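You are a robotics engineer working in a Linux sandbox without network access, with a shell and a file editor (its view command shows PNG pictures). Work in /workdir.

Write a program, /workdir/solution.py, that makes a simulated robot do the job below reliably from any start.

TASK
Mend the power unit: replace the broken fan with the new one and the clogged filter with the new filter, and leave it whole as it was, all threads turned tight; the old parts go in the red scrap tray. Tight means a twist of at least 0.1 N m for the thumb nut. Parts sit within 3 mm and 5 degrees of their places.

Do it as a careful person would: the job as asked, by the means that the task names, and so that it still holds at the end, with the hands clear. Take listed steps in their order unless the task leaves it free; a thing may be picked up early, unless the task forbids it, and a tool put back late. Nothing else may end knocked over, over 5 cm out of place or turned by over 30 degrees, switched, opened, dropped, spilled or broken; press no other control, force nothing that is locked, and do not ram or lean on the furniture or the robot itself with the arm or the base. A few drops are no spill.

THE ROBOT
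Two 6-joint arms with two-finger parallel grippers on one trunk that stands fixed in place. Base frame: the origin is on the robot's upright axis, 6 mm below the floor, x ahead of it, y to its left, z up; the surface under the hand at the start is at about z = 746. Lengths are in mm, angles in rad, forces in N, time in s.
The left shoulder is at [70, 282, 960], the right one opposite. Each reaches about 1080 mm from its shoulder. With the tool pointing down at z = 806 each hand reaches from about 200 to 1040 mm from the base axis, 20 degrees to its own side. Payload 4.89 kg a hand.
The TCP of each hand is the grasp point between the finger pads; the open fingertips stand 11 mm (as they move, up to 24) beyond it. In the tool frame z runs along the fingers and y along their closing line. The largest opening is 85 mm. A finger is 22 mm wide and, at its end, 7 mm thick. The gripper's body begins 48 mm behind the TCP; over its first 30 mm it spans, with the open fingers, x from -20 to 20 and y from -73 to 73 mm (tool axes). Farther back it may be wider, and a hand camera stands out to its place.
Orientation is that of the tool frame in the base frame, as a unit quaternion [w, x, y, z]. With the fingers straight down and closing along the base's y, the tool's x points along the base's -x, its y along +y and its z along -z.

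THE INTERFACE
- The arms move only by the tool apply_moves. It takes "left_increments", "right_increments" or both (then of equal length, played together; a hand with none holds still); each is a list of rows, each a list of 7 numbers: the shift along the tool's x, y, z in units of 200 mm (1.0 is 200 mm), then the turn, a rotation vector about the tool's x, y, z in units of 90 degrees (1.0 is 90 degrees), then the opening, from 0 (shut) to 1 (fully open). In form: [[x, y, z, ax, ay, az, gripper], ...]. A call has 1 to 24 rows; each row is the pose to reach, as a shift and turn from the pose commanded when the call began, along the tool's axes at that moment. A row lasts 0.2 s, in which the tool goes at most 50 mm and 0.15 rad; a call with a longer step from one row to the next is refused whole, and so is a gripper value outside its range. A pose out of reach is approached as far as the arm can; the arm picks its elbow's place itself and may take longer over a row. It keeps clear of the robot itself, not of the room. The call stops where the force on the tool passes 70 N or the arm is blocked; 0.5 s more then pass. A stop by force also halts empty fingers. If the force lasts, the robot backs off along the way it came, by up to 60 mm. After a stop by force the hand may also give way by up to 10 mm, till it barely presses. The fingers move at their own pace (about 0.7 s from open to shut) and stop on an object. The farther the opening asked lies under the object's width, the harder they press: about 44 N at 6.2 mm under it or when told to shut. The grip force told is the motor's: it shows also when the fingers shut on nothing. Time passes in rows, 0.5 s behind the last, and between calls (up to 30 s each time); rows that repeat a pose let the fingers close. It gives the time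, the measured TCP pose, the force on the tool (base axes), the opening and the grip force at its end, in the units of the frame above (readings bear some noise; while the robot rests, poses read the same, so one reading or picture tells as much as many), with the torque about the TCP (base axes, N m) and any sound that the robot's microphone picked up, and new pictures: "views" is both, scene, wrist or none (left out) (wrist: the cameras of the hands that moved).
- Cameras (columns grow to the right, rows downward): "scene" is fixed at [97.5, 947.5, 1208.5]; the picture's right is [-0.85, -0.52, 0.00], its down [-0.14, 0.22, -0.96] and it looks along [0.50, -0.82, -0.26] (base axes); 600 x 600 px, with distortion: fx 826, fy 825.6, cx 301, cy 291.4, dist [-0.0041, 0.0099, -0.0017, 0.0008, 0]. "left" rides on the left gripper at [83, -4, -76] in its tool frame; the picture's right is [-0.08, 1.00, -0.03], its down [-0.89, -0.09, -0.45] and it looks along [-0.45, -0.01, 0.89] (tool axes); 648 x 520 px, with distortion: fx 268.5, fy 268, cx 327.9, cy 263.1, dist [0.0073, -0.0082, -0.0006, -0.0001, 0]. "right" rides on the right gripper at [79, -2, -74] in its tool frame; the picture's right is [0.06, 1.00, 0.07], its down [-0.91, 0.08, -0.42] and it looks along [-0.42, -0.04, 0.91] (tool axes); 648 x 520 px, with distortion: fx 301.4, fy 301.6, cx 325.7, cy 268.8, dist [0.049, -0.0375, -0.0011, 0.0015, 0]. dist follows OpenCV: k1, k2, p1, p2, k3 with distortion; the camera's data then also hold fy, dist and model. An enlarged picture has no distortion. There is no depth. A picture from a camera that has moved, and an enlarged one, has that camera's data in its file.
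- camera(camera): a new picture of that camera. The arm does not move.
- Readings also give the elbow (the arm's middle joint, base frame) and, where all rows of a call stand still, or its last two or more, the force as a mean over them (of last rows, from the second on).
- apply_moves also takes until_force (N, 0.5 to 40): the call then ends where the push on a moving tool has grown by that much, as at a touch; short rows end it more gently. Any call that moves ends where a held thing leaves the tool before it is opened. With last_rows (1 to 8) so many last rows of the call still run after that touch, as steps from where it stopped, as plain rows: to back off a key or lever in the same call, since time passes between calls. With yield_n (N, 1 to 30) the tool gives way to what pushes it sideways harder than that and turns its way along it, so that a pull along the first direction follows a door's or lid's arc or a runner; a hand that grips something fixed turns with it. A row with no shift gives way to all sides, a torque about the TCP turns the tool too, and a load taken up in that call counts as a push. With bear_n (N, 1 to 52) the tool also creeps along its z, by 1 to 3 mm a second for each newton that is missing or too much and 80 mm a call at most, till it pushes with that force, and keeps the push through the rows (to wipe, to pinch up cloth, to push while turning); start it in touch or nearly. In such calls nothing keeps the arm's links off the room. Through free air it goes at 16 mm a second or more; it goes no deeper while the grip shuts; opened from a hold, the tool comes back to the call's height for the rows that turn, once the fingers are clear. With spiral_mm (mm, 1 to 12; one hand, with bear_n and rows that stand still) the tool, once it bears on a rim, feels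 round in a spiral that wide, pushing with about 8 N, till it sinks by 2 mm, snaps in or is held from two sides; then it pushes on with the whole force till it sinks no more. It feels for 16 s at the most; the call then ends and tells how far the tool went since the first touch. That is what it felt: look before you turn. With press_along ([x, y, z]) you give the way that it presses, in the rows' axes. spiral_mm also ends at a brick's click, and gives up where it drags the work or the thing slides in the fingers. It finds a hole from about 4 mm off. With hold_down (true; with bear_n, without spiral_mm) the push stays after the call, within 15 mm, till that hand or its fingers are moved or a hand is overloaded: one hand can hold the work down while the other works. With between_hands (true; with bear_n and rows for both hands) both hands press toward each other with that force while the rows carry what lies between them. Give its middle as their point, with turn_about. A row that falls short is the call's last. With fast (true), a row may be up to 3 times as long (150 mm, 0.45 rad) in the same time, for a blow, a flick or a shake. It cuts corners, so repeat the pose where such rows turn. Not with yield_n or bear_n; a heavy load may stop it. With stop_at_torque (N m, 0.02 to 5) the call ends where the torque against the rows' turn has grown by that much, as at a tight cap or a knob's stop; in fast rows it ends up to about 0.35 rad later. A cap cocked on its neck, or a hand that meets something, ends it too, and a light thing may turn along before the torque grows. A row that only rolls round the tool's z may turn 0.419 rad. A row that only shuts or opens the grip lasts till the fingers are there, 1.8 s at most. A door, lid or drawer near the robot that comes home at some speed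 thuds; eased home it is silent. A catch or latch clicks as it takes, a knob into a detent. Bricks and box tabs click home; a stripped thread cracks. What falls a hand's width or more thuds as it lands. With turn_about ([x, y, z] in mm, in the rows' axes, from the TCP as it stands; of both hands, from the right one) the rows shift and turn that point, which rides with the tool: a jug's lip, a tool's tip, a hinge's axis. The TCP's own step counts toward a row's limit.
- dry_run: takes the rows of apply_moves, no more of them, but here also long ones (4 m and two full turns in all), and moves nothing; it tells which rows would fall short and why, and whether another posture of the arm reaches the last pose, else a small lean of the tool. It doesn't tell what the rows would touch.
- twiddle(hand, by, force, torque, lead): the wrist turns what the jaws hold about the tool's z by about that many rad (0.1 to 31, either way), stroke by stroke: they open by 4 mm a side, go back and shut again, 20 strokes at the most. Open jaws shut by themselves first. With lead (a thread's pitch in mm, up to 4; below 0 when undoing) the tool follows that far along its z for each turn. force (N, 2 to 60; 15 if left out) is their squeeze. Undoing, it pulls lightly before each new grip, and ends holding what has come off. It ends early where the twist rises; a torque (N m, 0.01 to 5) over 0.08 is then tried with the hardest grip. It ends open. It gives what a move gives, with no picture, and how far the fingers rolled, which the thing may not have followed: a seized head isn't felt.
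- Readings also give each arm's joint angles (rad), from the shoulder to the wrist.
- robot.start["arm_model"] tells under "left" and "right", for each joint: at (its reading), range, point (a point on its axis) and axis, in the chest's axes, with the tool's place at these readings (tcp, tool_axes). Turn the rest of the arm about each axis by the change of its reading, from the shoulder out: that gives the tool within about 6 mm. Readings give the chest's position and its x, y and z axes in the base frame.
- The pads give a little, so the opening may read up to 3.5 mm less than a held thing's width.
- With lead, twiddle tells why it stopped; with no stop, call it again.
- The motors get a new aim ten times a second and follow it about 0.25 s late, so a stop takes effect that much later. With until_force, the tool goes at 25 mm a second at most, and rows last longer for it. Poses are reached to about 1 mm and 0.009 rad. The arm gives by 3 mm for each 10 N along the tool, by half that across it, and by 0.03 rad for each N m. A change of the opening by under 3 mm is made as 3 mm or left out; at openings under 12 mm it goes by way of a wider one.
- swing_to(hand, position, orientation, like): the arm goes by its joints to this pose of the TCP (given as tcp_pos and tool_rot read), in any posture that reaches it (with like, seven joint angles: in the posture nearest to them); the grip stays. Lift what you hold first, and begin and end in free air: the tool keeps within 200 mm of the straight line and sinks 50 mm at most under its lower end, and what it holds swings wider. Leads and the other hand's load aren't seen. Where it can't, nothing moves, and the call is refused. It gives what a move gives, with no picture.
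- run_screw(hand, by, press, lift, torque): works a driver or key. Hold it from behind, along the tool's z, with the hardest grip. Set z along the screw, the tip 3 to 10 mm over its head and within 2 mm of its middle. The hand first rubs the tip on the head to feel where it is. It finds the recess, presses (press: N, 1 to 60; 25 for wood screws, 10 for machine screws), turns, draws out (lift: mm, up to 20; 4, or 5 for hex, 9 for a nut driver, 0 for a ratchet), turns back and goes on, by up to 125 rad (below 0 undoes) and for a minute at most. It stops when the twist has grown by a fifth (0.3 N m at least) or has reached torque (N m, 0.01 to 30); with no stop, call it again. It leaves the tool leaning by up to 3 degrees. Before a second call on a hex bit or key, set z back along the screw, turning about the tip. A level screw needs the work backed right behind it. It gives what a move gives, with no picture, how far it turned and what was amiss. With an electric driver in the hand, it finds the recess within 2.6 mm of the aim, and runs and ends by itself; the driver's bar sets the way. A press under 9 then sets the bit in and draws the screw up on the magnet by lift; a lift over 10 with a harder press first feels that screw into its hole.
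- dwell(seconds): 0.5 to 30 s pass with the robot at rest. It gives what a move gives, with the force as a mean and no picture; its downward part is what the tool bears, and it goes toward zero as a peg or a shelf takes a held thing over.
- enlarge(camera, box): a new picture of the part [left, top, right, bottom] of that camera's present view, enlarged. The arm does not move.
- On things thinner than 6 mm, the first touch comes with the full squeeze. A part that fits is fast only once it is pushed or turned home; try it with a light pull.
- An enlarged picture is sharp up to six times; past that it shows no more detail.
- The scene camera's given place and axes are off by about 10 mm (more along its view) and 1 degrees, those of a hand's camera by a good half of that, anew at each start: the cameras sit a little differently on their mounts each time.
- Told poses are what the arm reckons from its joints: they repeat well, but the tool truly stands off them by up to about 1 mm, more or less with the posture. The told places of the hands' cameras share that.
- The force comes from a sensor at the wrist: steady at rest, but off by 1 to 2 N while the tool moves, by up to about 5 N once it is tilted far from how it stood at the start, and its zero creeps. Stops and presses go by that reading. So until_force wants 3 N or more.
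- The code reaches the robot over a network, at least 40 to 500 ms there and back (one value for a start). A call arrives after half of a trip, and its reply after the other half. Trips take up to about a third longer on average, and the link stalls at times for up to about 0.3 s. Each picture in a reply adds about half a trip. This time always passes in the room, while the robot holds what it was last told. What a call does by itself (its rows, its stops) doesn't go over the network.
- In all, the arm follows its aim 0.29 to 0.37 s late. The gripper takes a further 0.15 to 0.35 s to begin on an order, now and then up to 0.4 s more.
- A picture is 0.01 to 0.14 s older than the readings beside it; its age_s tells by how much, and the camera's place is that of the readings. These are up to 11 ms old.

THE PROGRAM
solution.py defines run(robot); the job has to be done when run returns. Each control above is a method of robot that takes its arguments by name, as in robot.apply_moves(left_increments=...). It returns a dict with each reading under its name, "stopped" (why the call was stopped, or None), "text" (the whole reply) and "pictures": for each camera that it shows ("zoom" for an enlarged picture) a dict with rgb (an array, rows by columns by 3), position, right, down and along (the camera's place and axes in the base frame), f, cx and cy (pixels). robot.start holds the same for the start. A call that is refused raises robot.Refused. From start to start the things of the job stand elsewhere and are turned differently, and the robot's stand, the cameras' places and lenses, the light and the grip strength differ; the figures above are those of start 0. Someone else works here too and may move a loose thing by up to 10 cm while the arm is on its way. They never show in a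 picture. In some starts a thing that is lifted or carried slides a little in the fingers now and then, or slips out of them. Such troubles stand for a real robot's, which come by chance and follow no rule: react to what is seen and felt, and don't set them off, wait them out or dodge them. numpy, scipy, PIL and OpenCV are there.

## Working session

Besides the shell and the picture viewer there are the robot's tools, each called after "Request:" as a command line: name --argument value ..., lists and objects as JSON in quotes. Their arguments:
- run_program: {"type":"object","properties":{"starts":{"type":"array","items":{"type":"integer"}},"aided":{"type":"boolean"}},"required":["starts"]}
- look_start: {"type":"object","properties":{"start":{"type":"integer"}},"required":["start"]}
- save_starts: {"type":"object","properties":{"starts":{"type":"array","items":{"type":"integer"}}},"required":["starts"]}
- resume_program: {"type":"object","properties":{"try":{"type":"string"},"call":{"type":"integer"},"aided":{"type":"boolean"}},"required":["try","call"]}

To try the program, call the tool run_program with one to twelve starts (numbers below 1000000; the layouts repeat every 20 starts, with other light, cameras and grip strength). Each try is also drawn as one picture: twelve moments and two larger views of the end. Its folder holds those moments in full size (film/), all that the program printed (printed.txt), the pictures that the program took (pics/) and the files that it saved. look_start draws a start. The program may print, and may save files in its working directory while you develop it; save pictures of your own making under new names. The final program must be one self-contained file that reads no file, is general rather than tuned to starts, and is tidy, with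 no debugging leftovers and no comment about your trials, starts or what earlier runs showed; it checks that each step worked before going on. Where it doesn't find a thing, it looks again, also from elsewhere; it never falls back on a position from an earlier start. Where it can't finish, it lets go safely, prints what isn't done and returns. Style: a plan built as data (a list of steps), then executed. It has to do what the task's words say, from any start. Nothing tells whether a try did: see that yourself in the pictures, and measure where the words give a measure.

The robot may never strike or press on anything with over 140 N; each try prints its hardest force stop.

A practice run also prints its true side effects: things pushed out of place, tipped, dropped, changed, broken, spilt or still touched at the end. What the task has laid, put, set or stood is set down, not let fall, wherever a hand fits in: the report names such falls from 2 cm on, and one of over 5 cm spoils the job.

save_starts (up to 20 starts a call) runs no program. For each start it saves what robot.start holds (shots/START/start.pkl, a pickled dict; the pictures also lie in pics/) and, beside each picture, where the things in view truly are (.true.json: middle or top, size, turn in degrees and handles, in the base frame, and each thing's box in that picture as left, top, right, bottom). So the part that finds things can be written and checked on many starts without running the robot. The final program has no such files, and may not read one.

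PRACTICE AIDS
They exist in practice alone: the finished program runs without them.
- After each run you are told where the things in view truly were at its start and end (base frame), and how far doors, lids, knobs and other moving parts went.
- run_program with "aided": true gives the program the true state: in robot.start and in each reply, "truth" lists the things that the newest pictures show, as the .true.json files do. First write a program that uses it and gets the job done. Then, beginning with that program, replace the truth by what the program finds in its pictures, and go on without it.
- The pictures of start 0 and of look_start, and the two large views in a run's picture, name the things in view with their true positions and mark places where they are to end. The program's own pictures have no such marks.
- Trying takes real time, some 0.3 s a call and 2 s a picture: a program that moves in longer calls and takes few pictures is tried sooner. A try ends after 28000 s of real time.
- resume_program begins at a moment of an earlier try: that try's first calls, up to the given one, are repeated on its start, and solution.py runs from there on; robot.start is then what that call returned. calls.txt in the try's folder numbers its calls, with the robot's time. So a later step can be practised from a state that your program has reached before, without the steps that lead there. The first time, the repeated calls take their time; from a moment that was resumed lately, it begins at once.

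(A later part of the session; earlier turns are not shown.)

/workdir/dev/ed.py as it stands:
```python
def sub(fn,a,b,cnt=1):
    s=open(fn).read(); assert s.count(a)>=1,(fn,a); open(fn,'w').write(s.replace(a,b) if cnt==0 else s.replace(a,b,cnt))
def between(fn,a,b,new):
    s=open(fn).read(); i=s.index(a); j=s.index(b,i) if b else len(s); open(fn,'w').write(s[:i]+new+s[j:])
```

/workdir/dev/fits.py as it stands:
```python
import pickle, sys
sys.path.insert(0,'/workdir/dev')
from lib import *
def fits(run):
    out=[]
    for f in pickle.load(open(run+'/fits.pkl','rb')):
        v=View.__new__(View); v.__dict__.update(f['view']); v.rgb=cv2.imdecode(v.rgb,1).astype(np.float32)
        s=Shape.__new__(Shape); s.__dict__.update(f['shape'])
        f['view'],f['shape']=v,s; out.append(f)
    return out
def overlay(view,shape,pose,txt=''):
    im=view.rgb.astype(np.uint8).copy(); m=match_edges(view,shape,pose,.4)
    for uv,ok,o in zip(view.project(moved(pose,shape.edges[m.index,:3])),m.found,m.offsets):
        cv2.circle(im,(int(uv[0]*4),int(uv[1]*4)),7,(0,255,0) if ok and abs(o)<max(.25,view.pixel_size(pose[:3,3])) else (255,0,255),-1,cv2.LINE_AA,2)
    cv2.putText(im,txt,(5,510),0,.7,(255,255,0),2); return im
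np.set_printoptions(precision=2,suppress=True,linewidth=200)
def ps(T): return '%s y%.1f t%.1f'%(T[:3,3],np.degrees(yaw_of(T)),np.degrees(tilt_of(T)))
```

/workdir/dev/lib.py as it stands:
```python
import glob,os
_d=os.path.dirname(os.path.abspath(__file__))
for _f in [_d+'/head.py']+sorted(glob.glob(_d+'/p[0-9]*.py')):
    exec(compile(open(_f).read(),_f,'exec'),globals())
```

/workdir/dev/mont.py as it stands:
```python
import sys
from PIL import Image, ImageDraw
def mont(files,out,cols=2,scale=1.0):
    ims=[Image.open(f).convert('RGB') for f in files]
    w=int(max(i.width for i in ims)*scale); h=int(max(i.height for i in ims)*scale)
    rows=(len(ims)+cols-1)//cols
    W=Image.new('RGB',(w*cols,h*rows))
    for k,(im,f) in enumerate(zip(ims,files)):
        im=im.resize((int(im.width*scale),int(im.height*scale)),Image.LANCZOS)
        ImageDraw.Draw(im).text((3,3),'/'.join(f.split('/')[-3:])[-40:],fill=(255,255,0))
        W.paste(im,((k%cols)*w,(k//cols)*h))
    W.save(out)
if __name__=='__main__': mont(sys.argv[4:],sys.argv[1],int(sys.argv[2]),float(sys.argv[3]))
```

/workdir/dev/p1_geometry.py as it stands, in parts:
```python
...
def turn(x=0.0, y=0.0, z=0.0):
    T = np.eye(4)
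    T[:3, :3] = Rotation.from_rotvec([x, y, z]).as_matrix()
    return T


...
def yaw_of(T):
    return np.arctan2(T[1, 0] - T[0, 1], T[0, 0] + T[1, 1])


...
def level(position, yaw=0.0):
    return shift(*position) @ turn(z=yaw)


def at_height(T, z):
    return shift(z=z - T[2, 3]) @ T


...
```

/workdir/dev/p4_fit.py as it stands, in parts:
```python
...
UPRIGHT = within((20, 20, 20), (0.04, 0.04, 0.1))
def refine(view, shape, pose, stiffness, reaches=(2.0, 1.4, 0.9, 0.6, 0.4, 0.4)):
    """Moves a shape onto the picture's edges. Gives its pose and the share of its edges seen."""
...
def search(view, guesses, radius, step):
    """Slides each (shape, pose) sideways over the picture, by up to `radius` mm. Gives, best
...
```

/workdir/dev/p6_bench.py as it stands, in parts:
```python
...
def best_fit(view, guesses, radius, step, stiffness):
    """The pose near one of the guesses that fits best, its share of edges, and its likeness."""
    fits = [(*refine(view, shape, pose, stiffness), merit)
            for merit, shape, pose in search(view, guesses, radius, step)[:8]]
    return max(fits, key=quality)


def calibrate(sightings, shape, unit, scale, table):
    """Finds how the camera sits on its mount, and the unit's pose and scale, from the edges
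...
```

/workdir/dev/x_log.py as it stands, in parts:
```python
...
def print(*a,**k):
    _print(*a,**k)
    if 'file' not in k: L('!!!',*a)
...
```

Request:
run_program --starts '[200,202,203,204,205,209,210,211,213,214,215,216]' --aided true

```text
start 200: the program ran to its end; ended at 910 s after 339 calls; force stops 0; side effects: none; picture: runs/014_start200/film.png
truly, at the start (base frame, mm): new fan middle [715.0, -201.0, 755.0], turned -3.0 degrees; new filter middle [873.0, -230.0, 750.0], turned -102.0 degrees; fan guard middle [874.0, 21.0, 831.0], turned -115.0 degrees; thumb nut middle [865.0, 46.0, 843.0], turned 31.0 degrees; thumb nut middle [883.0, -4.0, 843.0], turned 118.0 degrees; broken fan middle [874.0, 21.0, 811.0], turned -115.0 degrees; clogged filter middle [874.0, 21.0, 824.0], turned -115.0 degrees; red scrap tray top [854.0, 182.0, 750.0], turned 104.0 degrees; red scrap tray middle [854.0, 182.0, 760.0], turned -76.0 degrees; blue data lead middle [985.0, 392.0, 749.0]; vented power unit middle [864.0, 1.0, 795.0], turned -115.0 degrees
truly, at the end (base frame, mm): new fan middle [835.0, 21.0, 811.0], turned -24.0 degrees; new filter middle [835.0, 22.0, 824.0], turned -114.0 degrees; fan guard middle [835.0, 22.0, 831.0], turned -114.0 degrees; thumb nut middle [793.0, 54.0, 753.0], turned -26.0 degrees; thumb nut middle [845.0, -3.0, 842.0], turned 101.0 degrees; broken fan middle [846.0, 214.0, 760.0], turned -166.0 degrees; clogged filter middle [862.0, 148.0, 754.0], turned -166.0 degrees; red scrap tray top [854.0, 182.0, 750.0], turned 104.0 degrees
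take off the near thumb nut: the near thumb nut slipped out of the fingers
take off the far thumb nut: the far thumb nut slipped out of the fingers
screw on the near thumb nut: no hand can get at the near thumb nut
screw on the near thumb nut: no hand can get at the near thumb nut
screw on the near thumb nut: no hand can get at the near thumb nut
screw on the near thumb nut: no hand can get at the near thumb nut
screw on the near thumb nut: no hand can get at the near thumb nut
Not done: screw on the near thumb nut; have the power unit where it stood; see that the clogged filter is still in the scrap tray; see that the broken fan is still in the scrap tray; take the hands clear

start 202: the program ran to its end; ended at 1241 s after 355 calls; force stops 0; side effects: none; picture: runs/014_start202/film.png
truly, at the start (base frame, mm): new fan middle [668.0, -236.0, 748.0], turned 141.0 degrees; new filter middle [754.0, -226.0, 752.0], turned -113.0 degrees; fan guard middle [670.0, 34.0, 825.0], turned -85.0 degrees; thumb nut middle [649.0, 51.0, 837.0], turned 11.0 degrees; thumb nut middle [690.0, 17.0, 836.0], turned -92.0 degrees; broken fan middle [670.0, 34.0, 804.0], turned -85.0 degrees; clogged filter middle [670.0, 34.0, 817.0], turned -85.0 degrees; red scrap tray top [602.0, 202.0, 743.0], turned 81.0 degrees; blue plug middle [720.0, 413.0, 744.0], turned -81.0 degrees; red scrap tray middle [602.0, 202.0, 753.0], turned -99.0 degrees; filter rest middle [774.0, -248.0, 745.0], turned -138.0 degrees; blue data lead middle [615.0, 448.0, 742.0]; blue plug middle [693.0, 500.0, 744.0], turned -91.0 degrees; vented power unit middle [671.0, 12.0, 788.0], turned -85.0 degrees; leaflet middle [948.0, 60.0, 870.0], turned -88.0 degrees; green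 plug middle [715.0, 609.0, 744.0], turned -40.0 degrees
truly, at the end (base frame, mm): new fan middle [671.0, 33.0, 804.0], turned -175.0 degrees; new filter middle [670.0, 34.0, 817.0], turned -85.0 degrees; fan guard middle [670.0, 33.0, 825.0], turned -85.0 degrees; thumb nut middle [650.0, 51.0, 836.0], turned -97.0 degrees; thumb nut middle [691.0, 17.0, 836.0], turned 130.0 degrees; broken fan middle [608.0, 234.0, 753.0], turned -8.0 degrees; clogged filter middle [598.0, 170.0, 747.0], turned -8.0 degrees; red scrap tray top [603.0, 202.0, 743.0], turned 81.0 degrees; blue data lead middle [615.0, 448.0, 742.0]; blue plug middle [693.0, 500.0, 744.0], turned -91.0 degrees; blue plug middle [720.0, 413.0, 744.0], turned -81.0 degrees; green plug middle [715.0, 609.0, 744.0], turned -40.0 degrees; red scrap tray middle [603.0, 202.0, 753.0], turned -99.0 degrees
fit the new filter: the new filter isn't where it was
The power unit is mended.

start 203: the program ran to its end; ended at 1279 s after 361 calls; force stops 0; side effects: none; picture: runs/014_start203/film.png
truly, at the start (base frame, mm): new fan middle [728.0, -46.0, 741.0], turned -169.0 degrees; new filter middle [826.0, -184.0, 736.0], turned -75.0 degrees; fan guard middle [876.0, -37.0, 818.0], turned -98.0 degrees; thumb nut middle [860.0, -16.0, 829.0], turned 82.0 degrees; thumb nut middle [893.0, -59.0, 830.0], turned 79.0 degrees; broken fan middle [876.0, -37.0, 797.0], turned -98.0 degrees; clogged filter middle [876.0, -37.0, 811.0], turned -98.0 degrees; red scrap tray top [846.0, 172.0, 736.0], turned 72.0 degrees; filter rest middle [777.0, -212.0, 738.0], turned -95.0 degrees; red scrap tray middle [846.0, 172.0, 745.0], turned -108.0 degrees; blue plug middle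 [888.0, 364.0, 737.0], turned -147.0 degrees; blue data lead middle [872.0, 482.0, 734.0]; vented power unit middle [872.0, -60.0, 781.0], turned -98.0 degrees
truly, at the end (base frame, mm): new fan middle [873.0, -36.0, 797.0], turned -96.0 degrees; new filter middle [873.0, -36.0, 811.0], turned -96.0 degrees; fan guard middle [874.0, -36.0, 818.0], turned -96.0 degrees; thumb nut middle [856.0, -15.0, 829.0], turned 39.0 degrees; thumb nut middle [890.0, -57.0, 829.0], turned 155.0 degrees; broken fan middle [856.0, 202.0, 745.0], turned -18.0 degrees; clogged filter middle [836.0, 139.0, 740.0], turned -18.0 degrees; red scrap tray top [846.0, 172.0, 736.0], turned 72.0 degrees
fit the new fan: the new fan isn't where it was
have the power unit where it stood: the power unit doesn't slide
The power unit is mended.

start 204: the program ran to its end; ended at 1352 s after 311 calls; force stops 0; side effects: none; picture: runs/014_start204/film.png
truly, at the start (base frame, mm): new fan middle [875.0, -156.0, 740.0], turned 50.0 degrees; new filter middle [738.0, -163.0, 741.0], turned -88.0 degrees; fan guard middle [838.0, 7.0, 819.0], turned -62.0 degrees; thumb nut middle [811.0, 15.0, 831.0], turned -62.0 degrees; thumb nut middle [864.0, -1.0, 831.0], turned -62.0 degrees; broken fan middle [838.0, 7.0, 798.0], turned -62.0 degrees; clogged filter middle [838.0, 7.0, 812.0], turned -62.0 degrees; red scrap tray top [755.0, 186.0, 734.0], turned 115.0 degrees; filter rest middle [753.0, -202.0, 736.0], turned -100.0 degrees; red scrap tray middle [755.0, 186.0, 743.0], turned -65.0 degrees; blue data lead middle [763.0, 467.0, 733.0]; blue plug middle [862.0, 479.0, 735.0], turned -66.0 degrees; blue plug middle [828.0, 544.0, 735.0], turned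 -62.0 degrees; vented power unit middle [848.0, -14.0, 781.0], turned -62.0 degrees
truly, at the end (base frame, mm): new fan middle [836.0, 9.0, 798.0], turned 28.0 degrees; new filter middle [835.0, 9.0, 812.0], turned 28.0 degrees; fan guard middle [835.0, 9.0, 819.0], turned -62.0 degrees; thumb nut middle [809.0, 17.0, 831.0], turned -83.0 degrees; thumb nut middle [862.0, 0.0, 831.0], turned 142.0 degrees; broken fan middle [743.0, 214.0, 744.0], turned -156.0 degrees; clogged filter middle [767.0, 157.0, 738.0], turned -156.0 degrees; red scrap tray top [755.0, 186.0, 734.0], turned 114.0 degrees; blue data lead middle [763.0, 467.0, 733.0]
The power unit is mended.

start 205: the program ran to its end; ended at 212 s after 118 calls; force stops 0; side effects: none; picture: runs/014_start205/film.png
truly, at the start (base frame, mm): new fan middle [739.0, -136.0, 745.0], turned 15.0 degrees; new filter middle [585.0, -209.0, 748.0], turned -110.0 degrees; fan guard middle [707.0, 53.0, 828.0], turned -87.0 degrees; thumb nut middle [685.0, 72.0, 840.0], turned 122.0 degrees; thumb nut middle [728.0, 34.0, 840.0], turned -163.0 degrees; broken fan middle [707.0, 53.0, 805.0], turned -87.0 degrees; clogged filter middle [707.0, 53.0, 820.0], turned -87.0 degrees; red scrap tray top [737.0, 206.0, 739.0], turned 67.0 degrees; filter rest middle [603.0, -237.0, 741.0], turned -84.0 degrees; red scrap tray middle [737.0, 206.0, 748.0], turned -113.0 degrees; vented power unit middle [707.0, 28.0, 788.0], turned -87.0 degrees
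truly, at the end (base frame, mm): new fan middle [739.0, -136.0, 745.0], turned 15.0 degrees; new filter middle [585.0, -209.0, 748.0], turned -110.0 degrees; fan guard middle [707.0, 53.0, 828.0], turned -87.0 degrees; thumb nut middle [685.0, 72.0, 840.0], turned 122.0 degrees; thumb nut middle [728.0, 34.0, 840.0], turned -163.0 degrees; broken fan middle [707.0, 53.0, 805.0], turned -87.0 degrees; clogged filter middle [707.0, 53.0, 820.0], turned -87.0 degrees; red scrap tray top [737.0, 206.0, 739.0], turned 67.0 degrees; blue data lead middle [748.0, 495.0, 738.0]; filter rest middle [603.0, -237.0, 741.0], turned -84.0 degrees; green plug middle [746.0, 613.0, 740.0], turned -47.0 degrees
look over the bench: the power unit isn't seen from all sides
look over the bench: the power unit isn't seen from all sides
look over the bench: the power unit isn't seen from all sides
look over the bench: the power unit isn't seen from all sides
look over the bench: the power unit isn't seen from all sides
Not done: look over the bench; have the power unit within reach; take off the near thumb nut; take off the far thumb nut; take off the fan guard; put the clogged filter in the scrap tray; put the broken fan in the scrap tray; fit the new fan; fit the new filter; fit the fan guard; screw on the far thumb nut; screw on the near thumb nut; have the power unit where it stood; see that the clogged filter is still in the scrap tray; see that the broken fan is still in the scrap tray; take the hands clear

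start 209: the program ran to its end; ended at 1187 s after 320 calls; force stops 0; side effects: none; picture: runs/014_start209/film.png
truly, at the start (base frame, mm): new fan middle [687.0, -122.0, 750.0], turned -138.0 degrees; new filter middle [835.0, -186.0, 751.0], turned -112.0 degrees; fan guard middle [730.0, 58.0, 826.0], turned -95.0 degrees; thumb nut middle [714.0, 79.0, 837.0], turned 102.0 degrees; thumb nut middle [747.0, 38.0, 837.0], turned 23.0 degrees; broken fan middle [730.0, 58.0, 805.0], turned -96.0 degrees; clogged filter middle [730.0, 58.0, 818.0], turned -96.0 degrees; red scrap tray top [640.0, 193.0, 745.0], turned 123.0 degrees; red scrap tray middle [640.0, 193.0, 754.0], turned -57.0 degrees; blue data lead middle [685.0, 432.0, 743.0]; blue plug middle [752.0, 483.0, 746.0], turned -26.0 degrees; blue plug middle [733.0, 523.0, 746.0], turned -36.0 degrees; vented power unit middle [727.0, 36.0, 789.0], turned -96.0 degrees; filter rest middle [827.0, -228.0, 747.0], turned -120.0 degrees
truly, at the end (base frame, mm): new fan middle [729.0, 58.0, 805.0], turned -94.0 degrees; new filter middle [729.0, 59.0, 818.0], turned 176.0 degrees; fan guard middle [729.0, 59.0, 826.0], turned -4.0 degrees; thumb nut middle [712.0, 79.0, 836.0], turned 128.0 degrees; thumb nut middle [747.0, 39.0, 836.0], turned -141.0 degrees; broken fan middle [622.0, 220.0, 754.0], turned -147.0 degrees; clogged filter middle [658.0, 164.0, 748.0], turned -147.0 degrees; red scrap tray top [640.0, 193.0, 745.0], turned 123.0 degrees; blue data lead middle [685.0, 432.0, 743.0]; blue plug middle [733.0, 523.0, 746.0], turned -36.0 degrees; blue plug middle [752.0, 483.0, 746.0], turned -26.0 degrees; red scrap tray middle [640.0, 193.0, 754.0],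 turned -57.0 degrees
fit the fan guard: the fan guard slipped out of the fingers
The power unit is mended.

start 210: the program ran to its end; ended at 1284 s after 327 calls; force stops 0; side effects: none; picture: runs/014_start210/film.png
truly, at the start (base frame, mm): new fan middle [844.0, -143.0, 758.0], turned -177.0 degrees; new filter middle [763.0, -222.0, 753.0], turned -115.0 degrees; fan guard middle [860.0, 21.0, 834.0], turned -105.0 degrees; thumb nut middle [847.0, 44.0, 845.0], turned -105.0 degrees; thumb nut middle [873.0, -2.0, 845.0], turned -105.0 degrees; broken fan middle [860.0, 21.0, 814.0], turned -105.0 degrees; clogged filter middle [860.0, 21.0, 827.0], turned -105.0 degrees; red scrap tray top [855.0, 184.0, 753.0], turned 83.0 degrees; filter rest middle [746.0, -154.0, 755.0], turned -61.0 degrees; red scrap tray middle [855.0, 184.0, 762.0], turned -97.0 degrees; blue data lead middle [954.0, 438.0, 752.0]
truly, at the end (base frame, mm): new fan middle [858.0, 22.0, 814.0], turned 75.0 degrees; new filter middle [858.0, 21.0, 827.0], turned -106.0 degrees; fan guard middle [858.0, 22.0, 834.0], turned -105.0 degrees; thumb nut middle [845.0, 44.0, 845.0], turned -180.0 degrees; thumb nut middle [871.0, -2.0, 845.0], turned 179.0 degrees; broken fan middle [850.0, 151.0, 762.0], turned 173.0 degrees; clogged filter middle [861.0, 220.0, 757.0], turned -11.0 degrees; red scrap tray top [855.0, 184.0, 753.0], turned 83.0 degrees
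put the clogged filter in the scrap tray: the clogged filter slipped out of the fingers
The power unit is mended.

start 211: the program ran to its end; ended at 1258 s after 321 calls; force stops 0; side effects: none; picture: runs/014_start211/film.png
truly, at the start (base frame, mm): new fan middle [439.0, 12.0, 754.0], turned 136.0 degrees; new filter middle [539.0, 77.0, 749.0], turned -80.0 degrees; fan guard middle [544.0, 212.0, 830.0], turned -79.0 degrees; thumb nut middle [522.0, 227.0, 841.0], turned -173.0 degrees; thumb nut middle [566.0, 197.0, 841.0], turned 8.0 degrees; broken fan middle [544.0, 212.0, 809.0], turned -79.0 degrees; clogged filter middle [544.0, 212.0, 822.0], turned -79.0 degrees; red scrap tray top [608.0, 403.0, 749.0], turned 106.0 degrees; filter rest middle [588.0, 51.0, 751.0], turned -82.0 degrees; red scrap tray middle [608.0, 403.0, 758.0], turned -74.0 degrees; blue plug middle [563.0, 611.0, 750.0], turned -121.0 degrees; vented power unit middle [547.0, 190.0, 793.0], turned -79.0 degrees; blue plug middle [623.0, 684.0, 750.0], turned -134.0 degrees; blue data lead middle [518.0, 701.0, 747.0]; leaflet middle [848.0, 327.0, 871.0], turned -80.0 degrees
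truly, at the end (base frame, mm): new fan middle [543.0, 212.0, 809.0], turned -168.0 degrees; new filter middle [544.0, 212.0, 822.0], turned -168.0 degrees; fan guard middle [543.0, 213.0, 830.0], turned -78.0 degrees; thumb nut middle [521.0, 227.0, 841.0], turned -155.0 degrees; thumb nut middle [565.0, 198.0, 841.0], turned -145.0 degrees; broken fan middle [599.0, 433.0, 758.0], turned -164.0 degrees; clogged filter middle [616.0, 374.0, 753.0], turned -164.0 degrees; red scrap tray top [608.0, 403.0, 749.0], turned 106.0 degrees; red scrap tray middle [608.0, 403.0, 758.0], turned -74.0 degrees; blue plug middle [563.0, 611.0, 750.0], turned -121.0 degrees; blue data lead middle [518.0, 701.0, 747.0]; blue plug middle [623.0, 684.0, 750.0], turned -134.0 degrees; vented power unit middle [547.0, 190.0, 793.0], turned -78.0 degrees
take off the near thumb nut: the near thumb nut slipped out of the fingers
fit the new fan: the new fan isn't where it was
The power unit is mended.

start 213: the program ran to its end; ended at 209 s after 122 calls; force stops 0; side effects: none; picture: runs/014_start213/film.png
truly, at the start (base frame, mm): new fan middle [675.0, -326.0, 750.0], turned -23.0 degrees; new filter middle [675.0, -108.0, 751.0], turned -112.0 degrees; fan guard middle [643.0, 61.0, 831.0], turned -80.0 degrees; thumb nut middle [619.0, 77.0, 843.0], turned -80.0 degrees; thumb nut middle [666.0, 44.0, 843.0], turned -80.0 degrees; broken fan middle [643.0, 61.0, 809.0], turned -80.0 degrees; clogged filter middle [643.0, 61.0, 823.0], turned -80.0 degrees; red scrap tray top [642.0, 250.0, 744.0], turned 117.0 degrees; filter rest middle [637.0, -91.0, 746.0], turned -138.0 degrees; red scrap tray middle [642.0, 250.0, 753.0], turned -63.0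 degrees; leaflet middle [875.0, -27.0, 865.0], turned -97.0 degrees; vented power unit middle [646.0, 37.0, 792.0], turned -80.0 degrees
truly, at the end (base frame, mm): new fan middle [675.0, -326.0, 750.0], turned -23.0 degrees; new filter middle [675.0, -108.0, 751.0], turned -112.0 degrees; fan guard middle [643.0, 61.0, 831.0], turned -80.0 degrees; thumb nut middle [619.0, 77.0, 843.0], turned -80.0 degrees; thumb nut middle [666.0, 44.0, 843.0], turned -80.0 degrees; broken fan middle [643.0, 61.0, 809.0], turned -80.0 degrees; clogged filter middle [643.0, 61.0, 823.0], turned -80.0 degrees; red scrap tray top [642.0, 250.0, 744.0], turned 117.0 degrees; red scrap tray middle [642.0, 250.0, 753.0], turned -63.0 degrees; blue data lead middle [772.0, 519.0, 742.0]
look over the bench: the power unit isn't seen from all sides
look over the bench: the power unit isn't seen from all sides
look over the bench: the power unit isn't seen from all sides
look over the bench: the power unit isn't seen from all sides
look over the bench: the power unit isn't seen from all sides
Not done: look over the bench; have the power unit within reach; take off the near thumb nut; take off the far thumb nut; take off the fan guard; put the clogged filter in the scrap tray; put the broken fan in the scrap tray; fit the new fan; fit the new filter; fit the fan guard; screw on the far thumb nut; screw on the near thumb nut; have the power unit where it stood; see that the clogged filter is still in the scrap tray; see that the broken fan is still in the scrap tray; take the hands clear

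start 214: the program ran to its end; ended at 1095 s after 299 calls; force stops 0; side effects: none; picture: runs/014_start214/film.png
truly, at the start (base frame, mm): new fan middle [600.0, -28.0, 751.0], turned -179.0 degrees; new filter middle [496.0, -152.0, 753.0], turned -96.0 degrees; fan guard middle [486.0, 106.0, 831.0], turned -95.0 degrees; thumb nut middle [468.0, 127.0, 842.0], turned 132.0 degrees; thumb nut middle [504.0, 84.0, 843.0], turned -14.0 degrees; broken fan middle [486.0, 106.0, 809.0], turned -95.0 degrees; clogged filter middle [486.0, 106.0, 823.0], turned -95.0 degrees; red scrap tray top [390.0, 251.0, 745.0], turned 95.0 degrees; blue plug middle [577.0, 481.0, 746.0], turned -118.0 degrees; leaflet middle [776.0, 183.0, 872.0], turned -84.0 degrees; red scrap tray middle [390.0, 251.0, 754.0], turned -85.0 degrees; filter rest middle [499.0, -186.0, 747.0], turned -105.0 degrees; vented power unit middle [483.0, 82.0, 792.0], turned -95.0 degrees; blue plug middle [629.0, 547.0, 746.0], turned -106.0 degrees; blue data lead middle [523.0, 558.0, 744.0]
truly, at the end (base frame, mm): new fan middle [487.0, 106.0, 809.0], turned 175.0 degrees; new filter middle [486.0, 106.0, 823.0], turned 174.0 degrees; fan guard middle [487.0, 106.0, 830.0], turned -95.0 degrees; thumb nut middle [469.0, 127.0, 842.0], turned 126.0 degrees; thumb nut middle [504.0, 85.0, 842.0], turned 135.0 degrees; broken fan middle [388.0, 280.0, 755.0], turned -175.0 degrees; clogged filter middle [394.0, 220.0, 749.0], turned -175.0 degrees; red scrap tray top [390.0, 251.0, 745.0], turned 95.0 degrees; blue plug middle [577.0, 481.0, 746.0], turned -118.0 degrees; blue data lead middle [523.0, 558.0, 744.0]; blue plug middle [629.0, 547.0, 746.0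], turned -106.0 degrees; red scrap tray middle [390.0, 251.0, 754.0], turned -85.0 degrees; green plug middle [587.0, 716.0, 746.0], turned -85.0 degrees; filter rest middle [499.0, -186.0, 747.0], turned -105.0 degrees
The power unit is mended.

start 215: the program ran to its end; ended at 1094 s after 319 calls; force stops 0; side effects: none; picture: runs/014_start215/film.png
truly, at the start (base frame, mm): new fan middle [629.0, -345.0, 749.0], turned -57.0 degrees; new filter middle [530.0, -132.0, 744.0], turned -124.0 degrees; fan guard middle [654.0, -41.0, 826.0], turned -107.0 degrees; thumb nut middle [641.0, -18.0, 837.0], turned 158.0 degrees; thumb nut middle [666.0, -65.0, 838.0], turned 168.0 degrees; broken fan middle [654.0, -41.0, 805.0], turned -107.0 degrees; clogged filter middle [654.0, -41.0, 818.0], turned -107.0 degrees; red scrap tray top [657.0, 118.0, 744.0], turned 69.0 degrees; filter rest middle [475.0, -160.0, 746.0], turned -84.0 degrees; vented power unit middle [646.0, -63.0, 789.0], turned -107.0 degrees; red scrap tray middle [657.0, 118.0, 753.0], turned -111.0 degrees; blue plug middle [810.0, 307.0, 745.0], turned -114.0 degrees; blue data lead middle [760.0, 391.0, 742.0]
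truly, at the end (base frame, mm): new fan middle [653.0, -41.0, 805.0], turned -16.0 degrees; new filter middle [653.0, -42.0, 818.0], turned 164.0 degrees; fan guard middle [653.0, -41.0, 826.0], turned -106.0 degrees; thumb nut middle [640.0, -18.0, 837.0], turned 106.0 degrees; thumb nut middle [666.0, -65.0, 837.0], turned 102.0 degrees; broken fan middle [645.0, 86.0, 753.0], turned 159.0 degrees; clogged filter middle [670.0, 149.0, 748.0], turned -21.0 degrees; red scrap tray top [657.0, 118.0, 744.0], turned 69.0 degrees; blue data lead middle [760.0, 391.0, 742.0]; filter rest middle [475.0, -160.0, 746.0], turned -84.0 degrees
The power unit is mended.

start 216: the program ran to its end; ended at 1314 s after 309 calls; force stops 0; side effects: none; picture: runs/014_start216/film.png
truly, at the start (base frame, mm): new fan middle [742.0, -52.0, 753.0], turned 70.0 degrees; new filter middle [720.0, -164.0, 748.0], turned -128.0 degrees; fan guard middle [850.0, 36.0, 829.0], turned -100.0 degrees; thumb nut middle [835.0, 58.0, 839.0], turned -100.0 degrees; thumb nut middle [865.0, 15.0, 840.0], turned 27.0 degrees; broken fan middle [850.0, 36.0, 808.0], turned -100.0 degrees; clogged filter middle [850.0, 36.0, 821.0], turned -100.0 degrees; red scrap tray top [779.0, 191.0, 748.0], turned 94.0 degrees; filter rest middle [762.0, -140.0, 750.0], turned -137.0 degrees; red scrap tray middle [779.0, 191.0, 757.0], turned -86.0 degrees; vented power unit middle [845.0, 14.0, 792.0], turned -100.0 degrees
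truly, at the end (base frame, mm): new fan middle [847.0, 37.0, 808.0], turned 81.0 degrees; new filter middle [848.0, 37.0, 821.0], turned 171.0 degrees; fan guard middle [847.0, 38.0, 829.0], turned -99.0 degrees; thumb nut middle [832.0, 59.0, 839.0], turned 145.0 degrees; thumb nut middle [863.0, 16.0, 839.0], turned -88.0 degrees; broken fan middle [776.0, 225.0, 757.0], turned -176.0 degrees; clogged filter middle [782.0, 156.0, 752.0], turned -175.0 degrees; red scrap tray top [779.0, 191.0, 748.0], turned 94.0 degrees
The power unit is mended.
```

```bash
cd /workdir/runs
grep "FIT\|CAL\|!!!" 014_start205/log.txt | head -10 | cut -c1-150; grep "FIT\|CAL\|!!!" 014_start213/log.txt | head -8 | cut -c1-150; for s in 200 202 203 204 209 210 211 214 215 216; do echo $s $(grep "calibrate_camera.*share" 014_start$s/log.txt | sed 's/.*share \(....\).*/\1/' | tr '\n' ' ') $(grep CAL 014_start$s/log.txt | sed 's/.* k //'); done; python3 ../dev/mont.py /tmp/a.png 3 0.7 $(ls 014_start205/fit_* | head -7 | tail -6)
```

```text
   FIT #4 find_unit<survey [669.7  17.6 769.9] y94.1 t2.4 share 0.38 like 0.05
   FIT #5 find_unit<survey [693.6  57.5 765.1] y-86.6 t0.4 share 0.94 like 0.48
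   FIT #15 calibrate_camera<survey [692.6  53.6 756.8] y-86.7 t0.3 share 0.96 like 0.51
   FIT #17 calibrate_camera<survey [712.5  61.1 755.9] y-85.9 t1.3 share 0.48 like 0.38
   FIT #19 calibrate_camera<survey [699.4  51.5 756.4] y-86.7 t2.1 share 0.61 like 0.49
   FIT #21 calibrate_camera<survey [695.3  53.7 763.3] y-86.6 t0.3 share 0.95 like 0.56
   FIT #23 calibrate_camera<survey [698.4  55.7 756.4] y-86.6 t0.2 share 0.96 like 0.55
   FIT #25 calibrate_camera<survey [702.4  35.9 755.7] y-88.4 t3.4 share 0.45 like 0.41
!!! look over the bench: the power unit isn't seen from all sides
   FIT #28 find_unit<survey [694.3  53.8 764.9] y-86.6 t0.3 share 0.98 like 0.50
   FIT #4 find_unit<survey [860.6   2.9 720.1] y-123.2 t1.8 share 0.33 like 0.05
   FIT #5 find_unit<survey [ 789.7 -124.6  712.1] y-82.0 t0.2 share 0.40 like 0.13
   FIT #6 find_unit<survey [852.6 108.3 731.5] y-6.5 t0.9 share 0.28 like 0.05
   FIT #9 find_unit<survey [633.   53.8 762.5] y-79.7 t1.0 share 0.95 like 0.30
   FIT #19 calibrate_camera<survey [624.3  53.  753.7] y-79.9 t0.7 share 0.97 like 0.55
   FIT #21 calibrate_camera<survey [631.5  76.1 754. ] y-79.9 t1.0 share 0.54 like 0.45
   FIT #23 calibrate_camera<survey [629.3  50.8 755.3] y-80.0 t0.7 share 0.99 like 0.56
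   FIT #25 calibrate_camera<survey [625.4  54.2 760. ] y-79.9 t0.7 share 0.97 like 0.54
200 0.97 0.92 0.97 0.95 0.97 0.97 0.97 0.96 0.97 0.97 0.99 0.99 1.1700 err 0.163 1.1698 err 0.172
202 0.98 0.96 0.97 0.97 0.96 0.98 0.97 0.95 0.99 0.98 0.96 0.99 1.1841 err 0.133 1.1817 err 0.145
203 0.96 0.98 0.96 0.97 0.96 0.96 0.95 0.94 0.96 0.97 0.97 0.99 1.1895 err 0.170 1.1860 err 0.137
204 0.97 0.97 0.98 0.95 0.97 0.99 0.94 0.94 0.95 0.97 0.89 0.94 1.2249 err 0.124 1.2280 err 0.151
209 0.96 0.95 0.96 0.97 0.96 0.98 0.97 0.95 0.96 0.97 0.95 0.98 1.1646 err 0.164 1.1655 err 0.167
210 0.98 0.95 0.98 0.98 0.99 0.99 0.97 0.77 0.99 0.98 0.98 0.97 1.1756 err 0.133 1.1736 err 0.202
211 0.97 0.98 0.97 0.97 0.95 0.99 0.93 0.95 0.54 0.96 0.94 0.97 1.1709 err 0.165 1.1675 err 0.152
214 0.96 0.47 0.98 0.98 0.98 0.99 0.98 0.97 0.96 0.98 0.97 0.99 1.2242 err 0.156 1.2232 err 0.184
215 0.92 0.94 0.99 0.97 0.96 0.98 0.94 0.92 0.98 0.98 0.94 0.99 1.1783 err 0.139 1.1825 err 0.152
216 0.95 0.93 0.98 0.97 0.95 0.99 0.95 0.95 0.96 0.92 0.96 0.98 1.1656 err 0.132 1.1650 err 0.151
```

View /tmp/a.png

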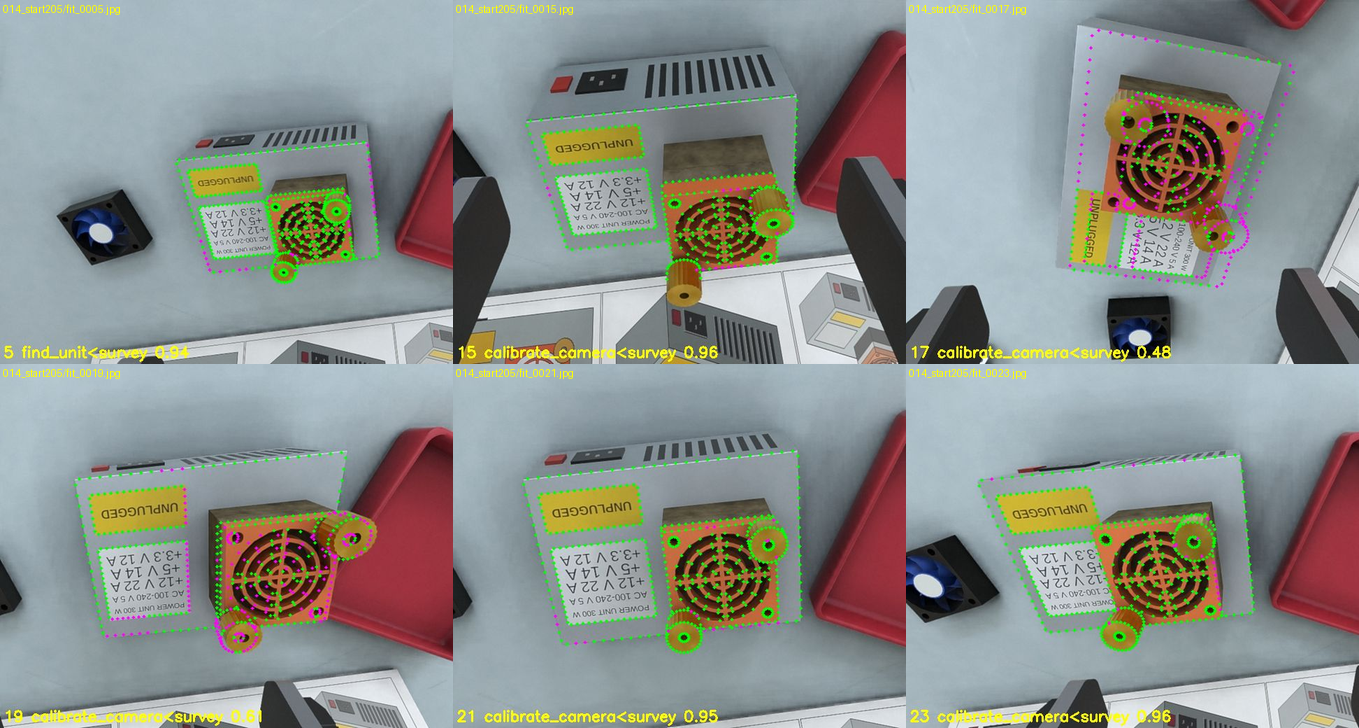

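```bash
cd /workdir/dev && python3 - <<'E'
from ed import *
between('p6_bench.py','def best_fit(','def calibrate(','''def best_fit(view, guesses, radius, step, stiffness):
    """The pose near one of the guesses that fits best, its share of edges, and its likeness.
    The search is made twice, as a shape looks different once it has been slid aside."""
    guesses = [found[1:] for found in search(view, guesses, radius, step)[:50]]
    return max(((*refine(view, shape, pose, stiffness), merit)
                for merit, shape, pose in search(view, guesses, 0.6 * radius, step)[:8]), key=quality)


''')
E
cat > /tmp/t.py <<'E'
import sys; sys.path.insert(0,'/workdir/dev')
from fits import *
import time
from multiprocessing import Pool
def one(a):
    s,table=a; out=[]; t0=time.time(); n=0
    for f in fits('/workdir/runs/014_start%d'%s):
        if f['tag'].startswith('find_unit') and f['share']>.72: unit=level([*f['pose'][:2,3],table],yaw_of(f['pose']))
        if f['tag'].startswith('calib') and n<18:
            n+=1
            g=[(f['shape'], at_height(unit, table + rise) @ turn(z=angle)) for rise in range(-32, 33, 4) for angle in (-0.03, 0, 0.03)]
            p,sh,m=best_fit(f['view'],g,35,.8,UPRIGHT); out.append('%.2f>%.2f/%.2f'%(f['share'],sh,m))
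    return s,' '.join(out),round((time.time()-t0)/n,1)
for r in Pool(4).map(one,[(205,735),(213,740),(211,744),(214,741),(210,748)]): print(*r)
E
python3 /tmp/t.py; nproc
```

```text
205 0.96>0.96/0.47 0.48>0.96/0.50 0.61>0.99/0.53 0.95>0.95/0.54 0.96>0.96/0.52 0.45>0.99/0.51 0.96>0.96/0.48 0.44>0.96/0.49 0.99>0.99/0.54 0.95>0.95/0.55 0.96>0.96/0.52 0.43>1.00/0.53 0.97>0.97/0.47 0.44>0.96/0.48 0.99>0.99/0.54 0.96>0.96/0.55 0.98>0.98/0.52 0.44>0.99/0.53 1.8
213 0.97>0.97/0.48 0.54>0.97/0.47 0.99>0.99/0.53 0.97>0.97/0.51 0.93>0.93/0.51 0.56>0.98/0.54 0.98>0.98/0.52 0.36>0.97/0.46 0.98>0.98/0.52 0.97>0.97/0.53 0.94>0.94/0.51 0.45>0.99/0.51 0.98>0.98/0.51 0.40>0.96/0.46 0.98>0.98/0.53 0.97>0.97/0.53 0.91>0.91/0.52 0.55>1.00/0.50 1.9
211 0.97>0.97/0.52 0.98>0.98/0.49 0.97>0.97/0.52 0.97>0.97/0.51 0.95>0.95/0.50 0.99>0.99/0.54 0.93>0.93/0.51 0.95>0.95/0.49 0.54>0.98/0.51 0.96>0.96/0.51 0.94>0.94/0.50 0.97>0.97/0.52 1.8
214 0.96>0.96/0.52 0.47>0.95/0.50 0.98>0.98/0.53 0.98>0.98/0.54 0.98>0.98/0.51 0.99>0.99/0.55 0.98>0.98/0.51 0.97>0.97/0.52 0.96>0.96/0.51 0.98>0.98/0.52 0.97>0.97/0.50 0.99>0.99/0.54 2.0
210 0.98>0.98/0.55 0.95>0.95/0.52 0.98>0.98/0.53 0.98>0.98/0.55 0.99>0.99/0.52 0.99>0.99/0.54 0.97>0.97/0.49 0.77>0.93/0.54 0.99>0.99/0.55 0.98>0.98/0.54 0.98>0.98/0.51 0.97>0.97/0.54 1.3
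2
```

```bash
cd /workdir/runs && grep -n -B2 "slipped" 014_start2*/log.txt | grep -v "^--" | cut -c1-190; grep -n -A12 "STEP screw on the near" 014_start200/log.txt | sed -n 1,22p | cut -c1-200;  python3 ../dev/mont.py /tmp/a.png 2 0.9 $(ls 014_start200/fit_* | tail -2)
```

```text
014_start200/log.txt-80-#76 t264 l move<rise<travel [825.2  46.1 893.6] y135.3 t0.1 F [-0.1  0.1 -0.9] w 14.0 25.2 
014_start200/log.txt-81-#77 t266 l move<travel<set_down [752.   21.1 893.6] y61.3 t0.3 F [ 0.   0.1 -0.3] w 8.0 0.1 heard: thud | stopped in row 10 (left hand): the held thing left the tool;
014_start200/log.txt:82:!!! take off the near thumb nut: the near thumb nut slipped out of the fingers
014_start200/log.txt-111-#103 t401 l move<travel<set_down [688.6   1.4 894.1] y0.3 t0.2 F [-0.4  0.  -0.1] w 14.0 25.6 
014_start200/log.txt-112-#104 t402 l move<creep<set_down [688.7   1.6 874.9] y-0.2 t0.0 F [-0.4 -0.1 -0.1] w 6.8 0.1 heard: thud | stopped in row 3 (left hand): the held thing left the tool;
014_start200/log.txt:113:!!! take off the far thumb nut: the far thumb nut slipped out of the fingers
014_start209/log.txt-251-#225 t724 r move<rise<travel [531.   -7.2 888. ] y0.0 t0.1 F [-0.5 -0.3 -1. ] w 46.9 36.1 
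014_start209/log.txt-252-#226 t725 r move<travel<put_on_studs [702.9  51.  887.5] y-4.5 t0.3 F [-0.7 -0.6 -0.5] w 40.9 0.0 heard: thud | stopped in row 6 (right hand): the held thing left th
014_start209/log.txt:253:!!! fit the fan guard: the fan guard slipped out of the fingers
014_start210/log.txt-160-   LOAD #147 clogged filter in tool [-0.55, 0.11, 24.01] axis [ 0.1 -0.2] share 1.00 mid [859.8 216.7 796.7] [([860.0, 216.0, 797.0], -7.0, 0)]
014_start210/log.txt-161-#148 t646 l move<creep<set_down [858.7 216.3 806.1] y82.7 t0.2 F [ 0.7  0.7 -0.2] w 38.2 0.0 stopped in row 2 (left hand): the held thing left the tool; the commande
014_start210/log.txt:162:!!! put the clogged filter in the scrap tray: the clogged filter slipped out of the fingers
014_start211/log.txt-71-#68 t312 l move<travel<set_down [412.4 189.9 891.8] y0.2 t0.2 F [ 0.6 -0.5 -0.1] w 14.0 27.8 
014_start211/log.txt-72-#69 t315 l move<creep<set_down [410.9 189.5 831.3] y0.3 t0.3 F [-0.1 -0.3  0.2] w 6.6 0.1 stopped in row 7 (left hand): the held thing left the tool; the commanded po
014_start211/log.txt:73:!!! take off the near thumb nut: the near thumb nut slipped out of the fingers
309:=== STEP screw on the near thumb nut
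310-!!! screw on the near thumb nut: no hand can get at the near thumb nut
311-#280 t838 l move<travel<look_down [ 785.4    0.9 1045.6] y0.2 t0.3 F [ 0.3  0.3 -0.3] w 85.2 0.1 
312-   FIT #282 find_unit<recover [834.3  21.5 745.7] y-114.3 t0.4 share 1.00 like 0.52
313-#283 t841 l move<travel<visit_unit [829.6  10.7 893.7] y-24.1 t0.3 F [-0.1  0.6 -0.6] w 85.2 0.0 
314-   FIT #284 track_unit<visit_unit<recover [834.6  22.2 745.9] y-114.2 t0.0 share 1.00 like 0.56
315-#285 t844 l move<travel<look_down [ 715.2    1.8 1046.3] y-0.3 t0.3 F [ 0.   0.3 -0.5] w 85.2 0.1 
316-#287 t847 l move<travel<look_down [ 891.6  182.4 1005.1] y-0.3 t0.2 F [ 0.   0.6 -0.8] w 85.2 0.0 
317-   TRAY [853.7 181.6 745.9] y104.3 t0.0 [160.5 137.9]
318:=== STEP screw on the near thumb nut
319-#289 t850 l move<travel<look_down [793.3  52.9 935.8] y-0.3 t0.3 F [ 0.   1.2 -0.3] w 85.2 0.0 
320-   FIT #291 recognise<find<located [844.4  -2.5 835.3] y0.6 t0.1 share 0.98 like 0.65
321-   NOT SEEN near thumb nut [([793.0, 54.0, 753.0], -26.0, 90), ([845.0, -3.0, 842.0], 101.0, 0)]
322-   FIT #292 recognise<find<located [849.2 220.2 752.5] y-120.1 t15.2 share 0.39 like 0.31
323-   FIT #292 recognise<find<located [855.6 214.6 754.7] y101.5 t85.0 share 0.41 like 0.34
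324-   NOT SEEN near thumb nut [([793.0, 54.0, 753.0], -26.0, 90), ([845.0, -3.0, 842.0], 101.0, 0)]
325-   FIT #293 recognise<find<located [869.6 -13.  809.1] y160.2 t13.6 share 0.51 like 0.45
326-   NOT SEEN near thumb nut [([793.0, 54.0, 753.0], -26.0, 90), ([845.0, -3.0, 842.0], 101.0, 0)]
327-   FIT #294 recognise<find<located [786.9  56.1 755.2] y-42.2 t15.7 share 0.54 like 0.34
328-   FIT #294 recognise<find<located [795.8  60.  754.3] y-115.9 t89.8 share 0.87 like 0.51
329-   SEEN near thumb nut [793.1  53.7 753.2] [796.2  60.  753.2] y-115.9 t89.8 [([793.0, 54.0, 753.0], -26.0, 90), ([845.0, -3.0, 842.0], 101.0, 0)]
330-!!! screw on the near thumb nut: no hand can get at the near thumb nut
```

View /tmp/a.png

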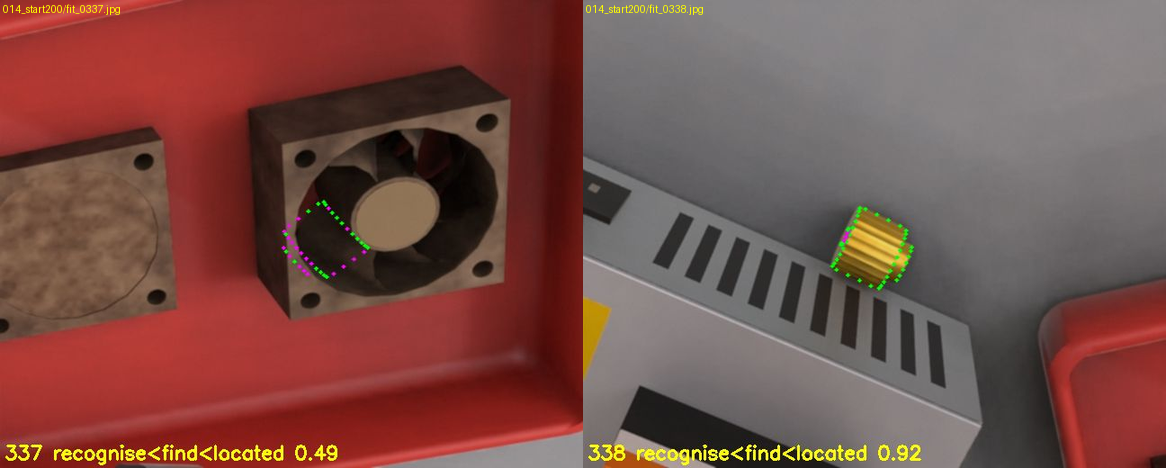

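```bash
cd /workdir/runs && grep "slide_unit" 014_start203/log.txt | cut -c1-200; for s in 200 204 210 216; do grep "l move<slide_unit\|r move<slide_unit" 014_start$s/log.txt | cut -c1-200; done; echo; for s in 200 202 203 204 209 210 211 214 215 216; do echo $s $(awk '/=== STEP/{if(n)printf "%d ",n; n=0} /FIT.*track_unit<put_on_studs/{n++}' 014_start$s/log.txt); done; grep -h "leant\|heard" 014_start*/log.txt | cut -c1-220
```

```text
   FIT #58 track_unit<visit_unit<slide_unit [876.3 -36.2 732. ] y-97.8 t0.0 share 0.95 like 0.49
#59 t110 r move<creep<slide_unit [851.2 -33.3 886.4] y-7.7 t0.1 F [0.2 0.1 0.3] w 84.8 0.0 
#60 t113 r move<creep<slide_unit [876.3 -35.9 831.2] y-7.7 t0.1 F [-0.1  0.2  0.7] w 84.8 0.1 
#61 t116 r set_opening<close_on<slide_unit [876.2 -35.7 831.5] y-7.7 t0.0 F [-0.2  0.3  0.9] w 47.6 28.0 
#62 t119 r move<slide_unit<bring_within_reach [844.5 -36.8 831.8] y-7.3 t0.4 F [7.3 1.5 0.6] w 47.6 28.3 
#63 t122 r set_opening<slide_unit<bring_within_reach [844.7 -36.8 831.7] y-7.3 t0.4 F [0.2 0.  0.2] w 85.2 0.0 
#64 t125 r move<creep<slide_unit [818.1 -32.5 886.3] y-7.9 t0.3 F [-0.1 -0.1 -0.2] w 85.2 0.0 
   FIT #66 track_unit<visit_unit<slide_unit [845.4 -36.7 732. ] y-96.2 t0.0 share 0.91 like 0.50
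   FIT #326 track_unit<visit_unit<slide_unit [844.8 -36.3 732. ] y-95.5 t0.0 share 0.94 like 0.51
#327 t1212 r move<creep<slide_unit [819.8 -34.2 886.7] y-5.5 t0.3 F [ 0.5 -0.4  0.2] w 85.2 0.1 
#328 t1215 r move<creep<slide_unit [844.7 -35.7 830.9] y-5.5 t0.3 F [ 0.1 -0.3  0.5] w 85.2 0.0 
#329 t1217 r set_opening<close_on<slide_unit [844.7 -35.6 830.9] y-5.5 t0.4 F [ 0.2 -2.5  1.4] w 47.6 28.2 
#330 t1219 r move<slide_unit<put_unit_back [849.  -34.9 830.8] y-5.5 t0.3 F [3.8 0.8 0.4] w 47.6 27.6 stopped in row 4 (right hand): TOUCH
#331 t1221 r set_opening<slide_unit<put_unit_back [848.  -35.7 830.8] y-5.5 t0.3 F [ 0.5 -0.1  0.2] w 85.2 0.0 
#332 t1224 r move<creep<slide_unit [823.1 -33.4 886.2] y-5.5 t0.3 F [ 0.3 -0.4 -0.3] w 85.2 0.1 
   FIT #334 track_unit<visit_unit<slide_unit [848.8 -35.6 732. ] y-95.5 t0.0 share 0.90 like 0.50
   FIT #347 track_unit<visit_unit<slide_unit [849.  -35.7 732. ] y-95.6 t0.0 share 0.95 like 0.50
#348 t1250 r move<creep<slide_unit [824.7 -33.5 886.6] y-5.6 t0.3 F [ 0.9 -0.7  0.1] w 85.2 0.0 
#349 t1253 r move<creep<slide_unit [849.3 -35.6 831.8] y-5.6 t0.3 F [0.4 0.1 0.3] w 85.2 0.1 
#350 t1255 r set_opening<close_on<slide_unit [849.4 -35.3 831.9] y-5.6 t0.2 F [ 1.2 -0.9  0.5] w 47.6 28.3 
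#351 t1258 r move<slide_unit<put_unit_back [874.6 -35.2 831.9] y-5.7 t0.5 F [-4.7  1.5  0. ] w 47.6 28.1 
#352 t1261 r set_opening<slide_unit<put_unit_back [874.1 -35.  831.5] y-5.8 t0.2 F [0.2 0.  0.2] w 85.2 0.1 
#353 t1264 r move<creep<slide_unit [851.5 -33.3 887.1] y-5.8 t0.2 F [ 0.5 -0.1  0. ] w 85.2 0.0 
   FIT #355 track_unit<visit_unit<slide_unit [873.4 -35.5 732. ] y-96.0 t0.0 share 0.96 like 0.49
#60 t129 l move<slide_unit<bring_within_reach [833.4  21.6 845.3] y-24.7 t0.5 F [ 7.2 -0.7 -0.3] w 46.8 23.9 
#60 t131 l move<slide_unit<bring_within_reach [808.3   8.7 832.5] y28.0 t0.3 F [6.7 1.3 0.7] w 49.2 37.4 
#302 t1335 l move<slide_unit<put_unit_back [835.1   9.2 832.1] y28.0 t0.3 F [-9.2 -0.4  3.3] w 49.2 36.8 
#60 t125 l move<slide_unit<bring_within_reach [820.8  21.  848.1] y-15.1 t0.8 F [7.8 1.  0.5] w 47.2 38.3 
#318 t1268 l move<slide_unit<put_unit_back [858.7  21.2 848.1] y-15.6 t0.4 F [-6.5 -1.5  0.1] w 47.2 38.1 
#60 t145 l move<slide_unit<bring_within_reach [823.8  36.3 841.9] y-9.8 t0.5 F [ 6.7 -0.1 -0.5] w 46.8 26.3 
#300 t1294 l move<slide_unit<put_unit_back [848.3  36.8 842.2] y-8.8 t0.6 F [-8.3  0.   2.5] w 46.8 28.3 

200 1 1 1 1
202 1 1 1 2 6
203 1 1 1 1 2
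204 1 1 1 1 1
209 1 1 1 1 2
210 1 1 1 2 1
211 1 1 1 1 2
214 1 1 1 1 1
215 1 1 1 1 3
216 1 1 1 1 1
#77 t266 l move<travel<set_down [752.   21.1 893.6] y61.3 t0.3 F [ 0.   0.1 -0.3] w 8.0 0.1 heard: thud | stopped in row 10 (left hand): the held thing left the tool; the commanded pose is now the measured one
#104 t402 l move<creep<set_down [688.7   1.6 874.9] y-0.2 t0.0 F [-0.4 -0.1 -0.1] w 6.8 0.1 heard: thud | stopped in row 3 (left hand): the held thing left the tool; the commanded pose is now the measured one
#226 t725 r move<travel<put_on_studs [702.9  51.  887.5] y-4.5 t0.3 F [-0.7 -0.6 -0.5] w 40.9 0.0 heard: thud | stopped in row 6 (right hand): the held thing left the tool; the commanded pose is now the measured one
```

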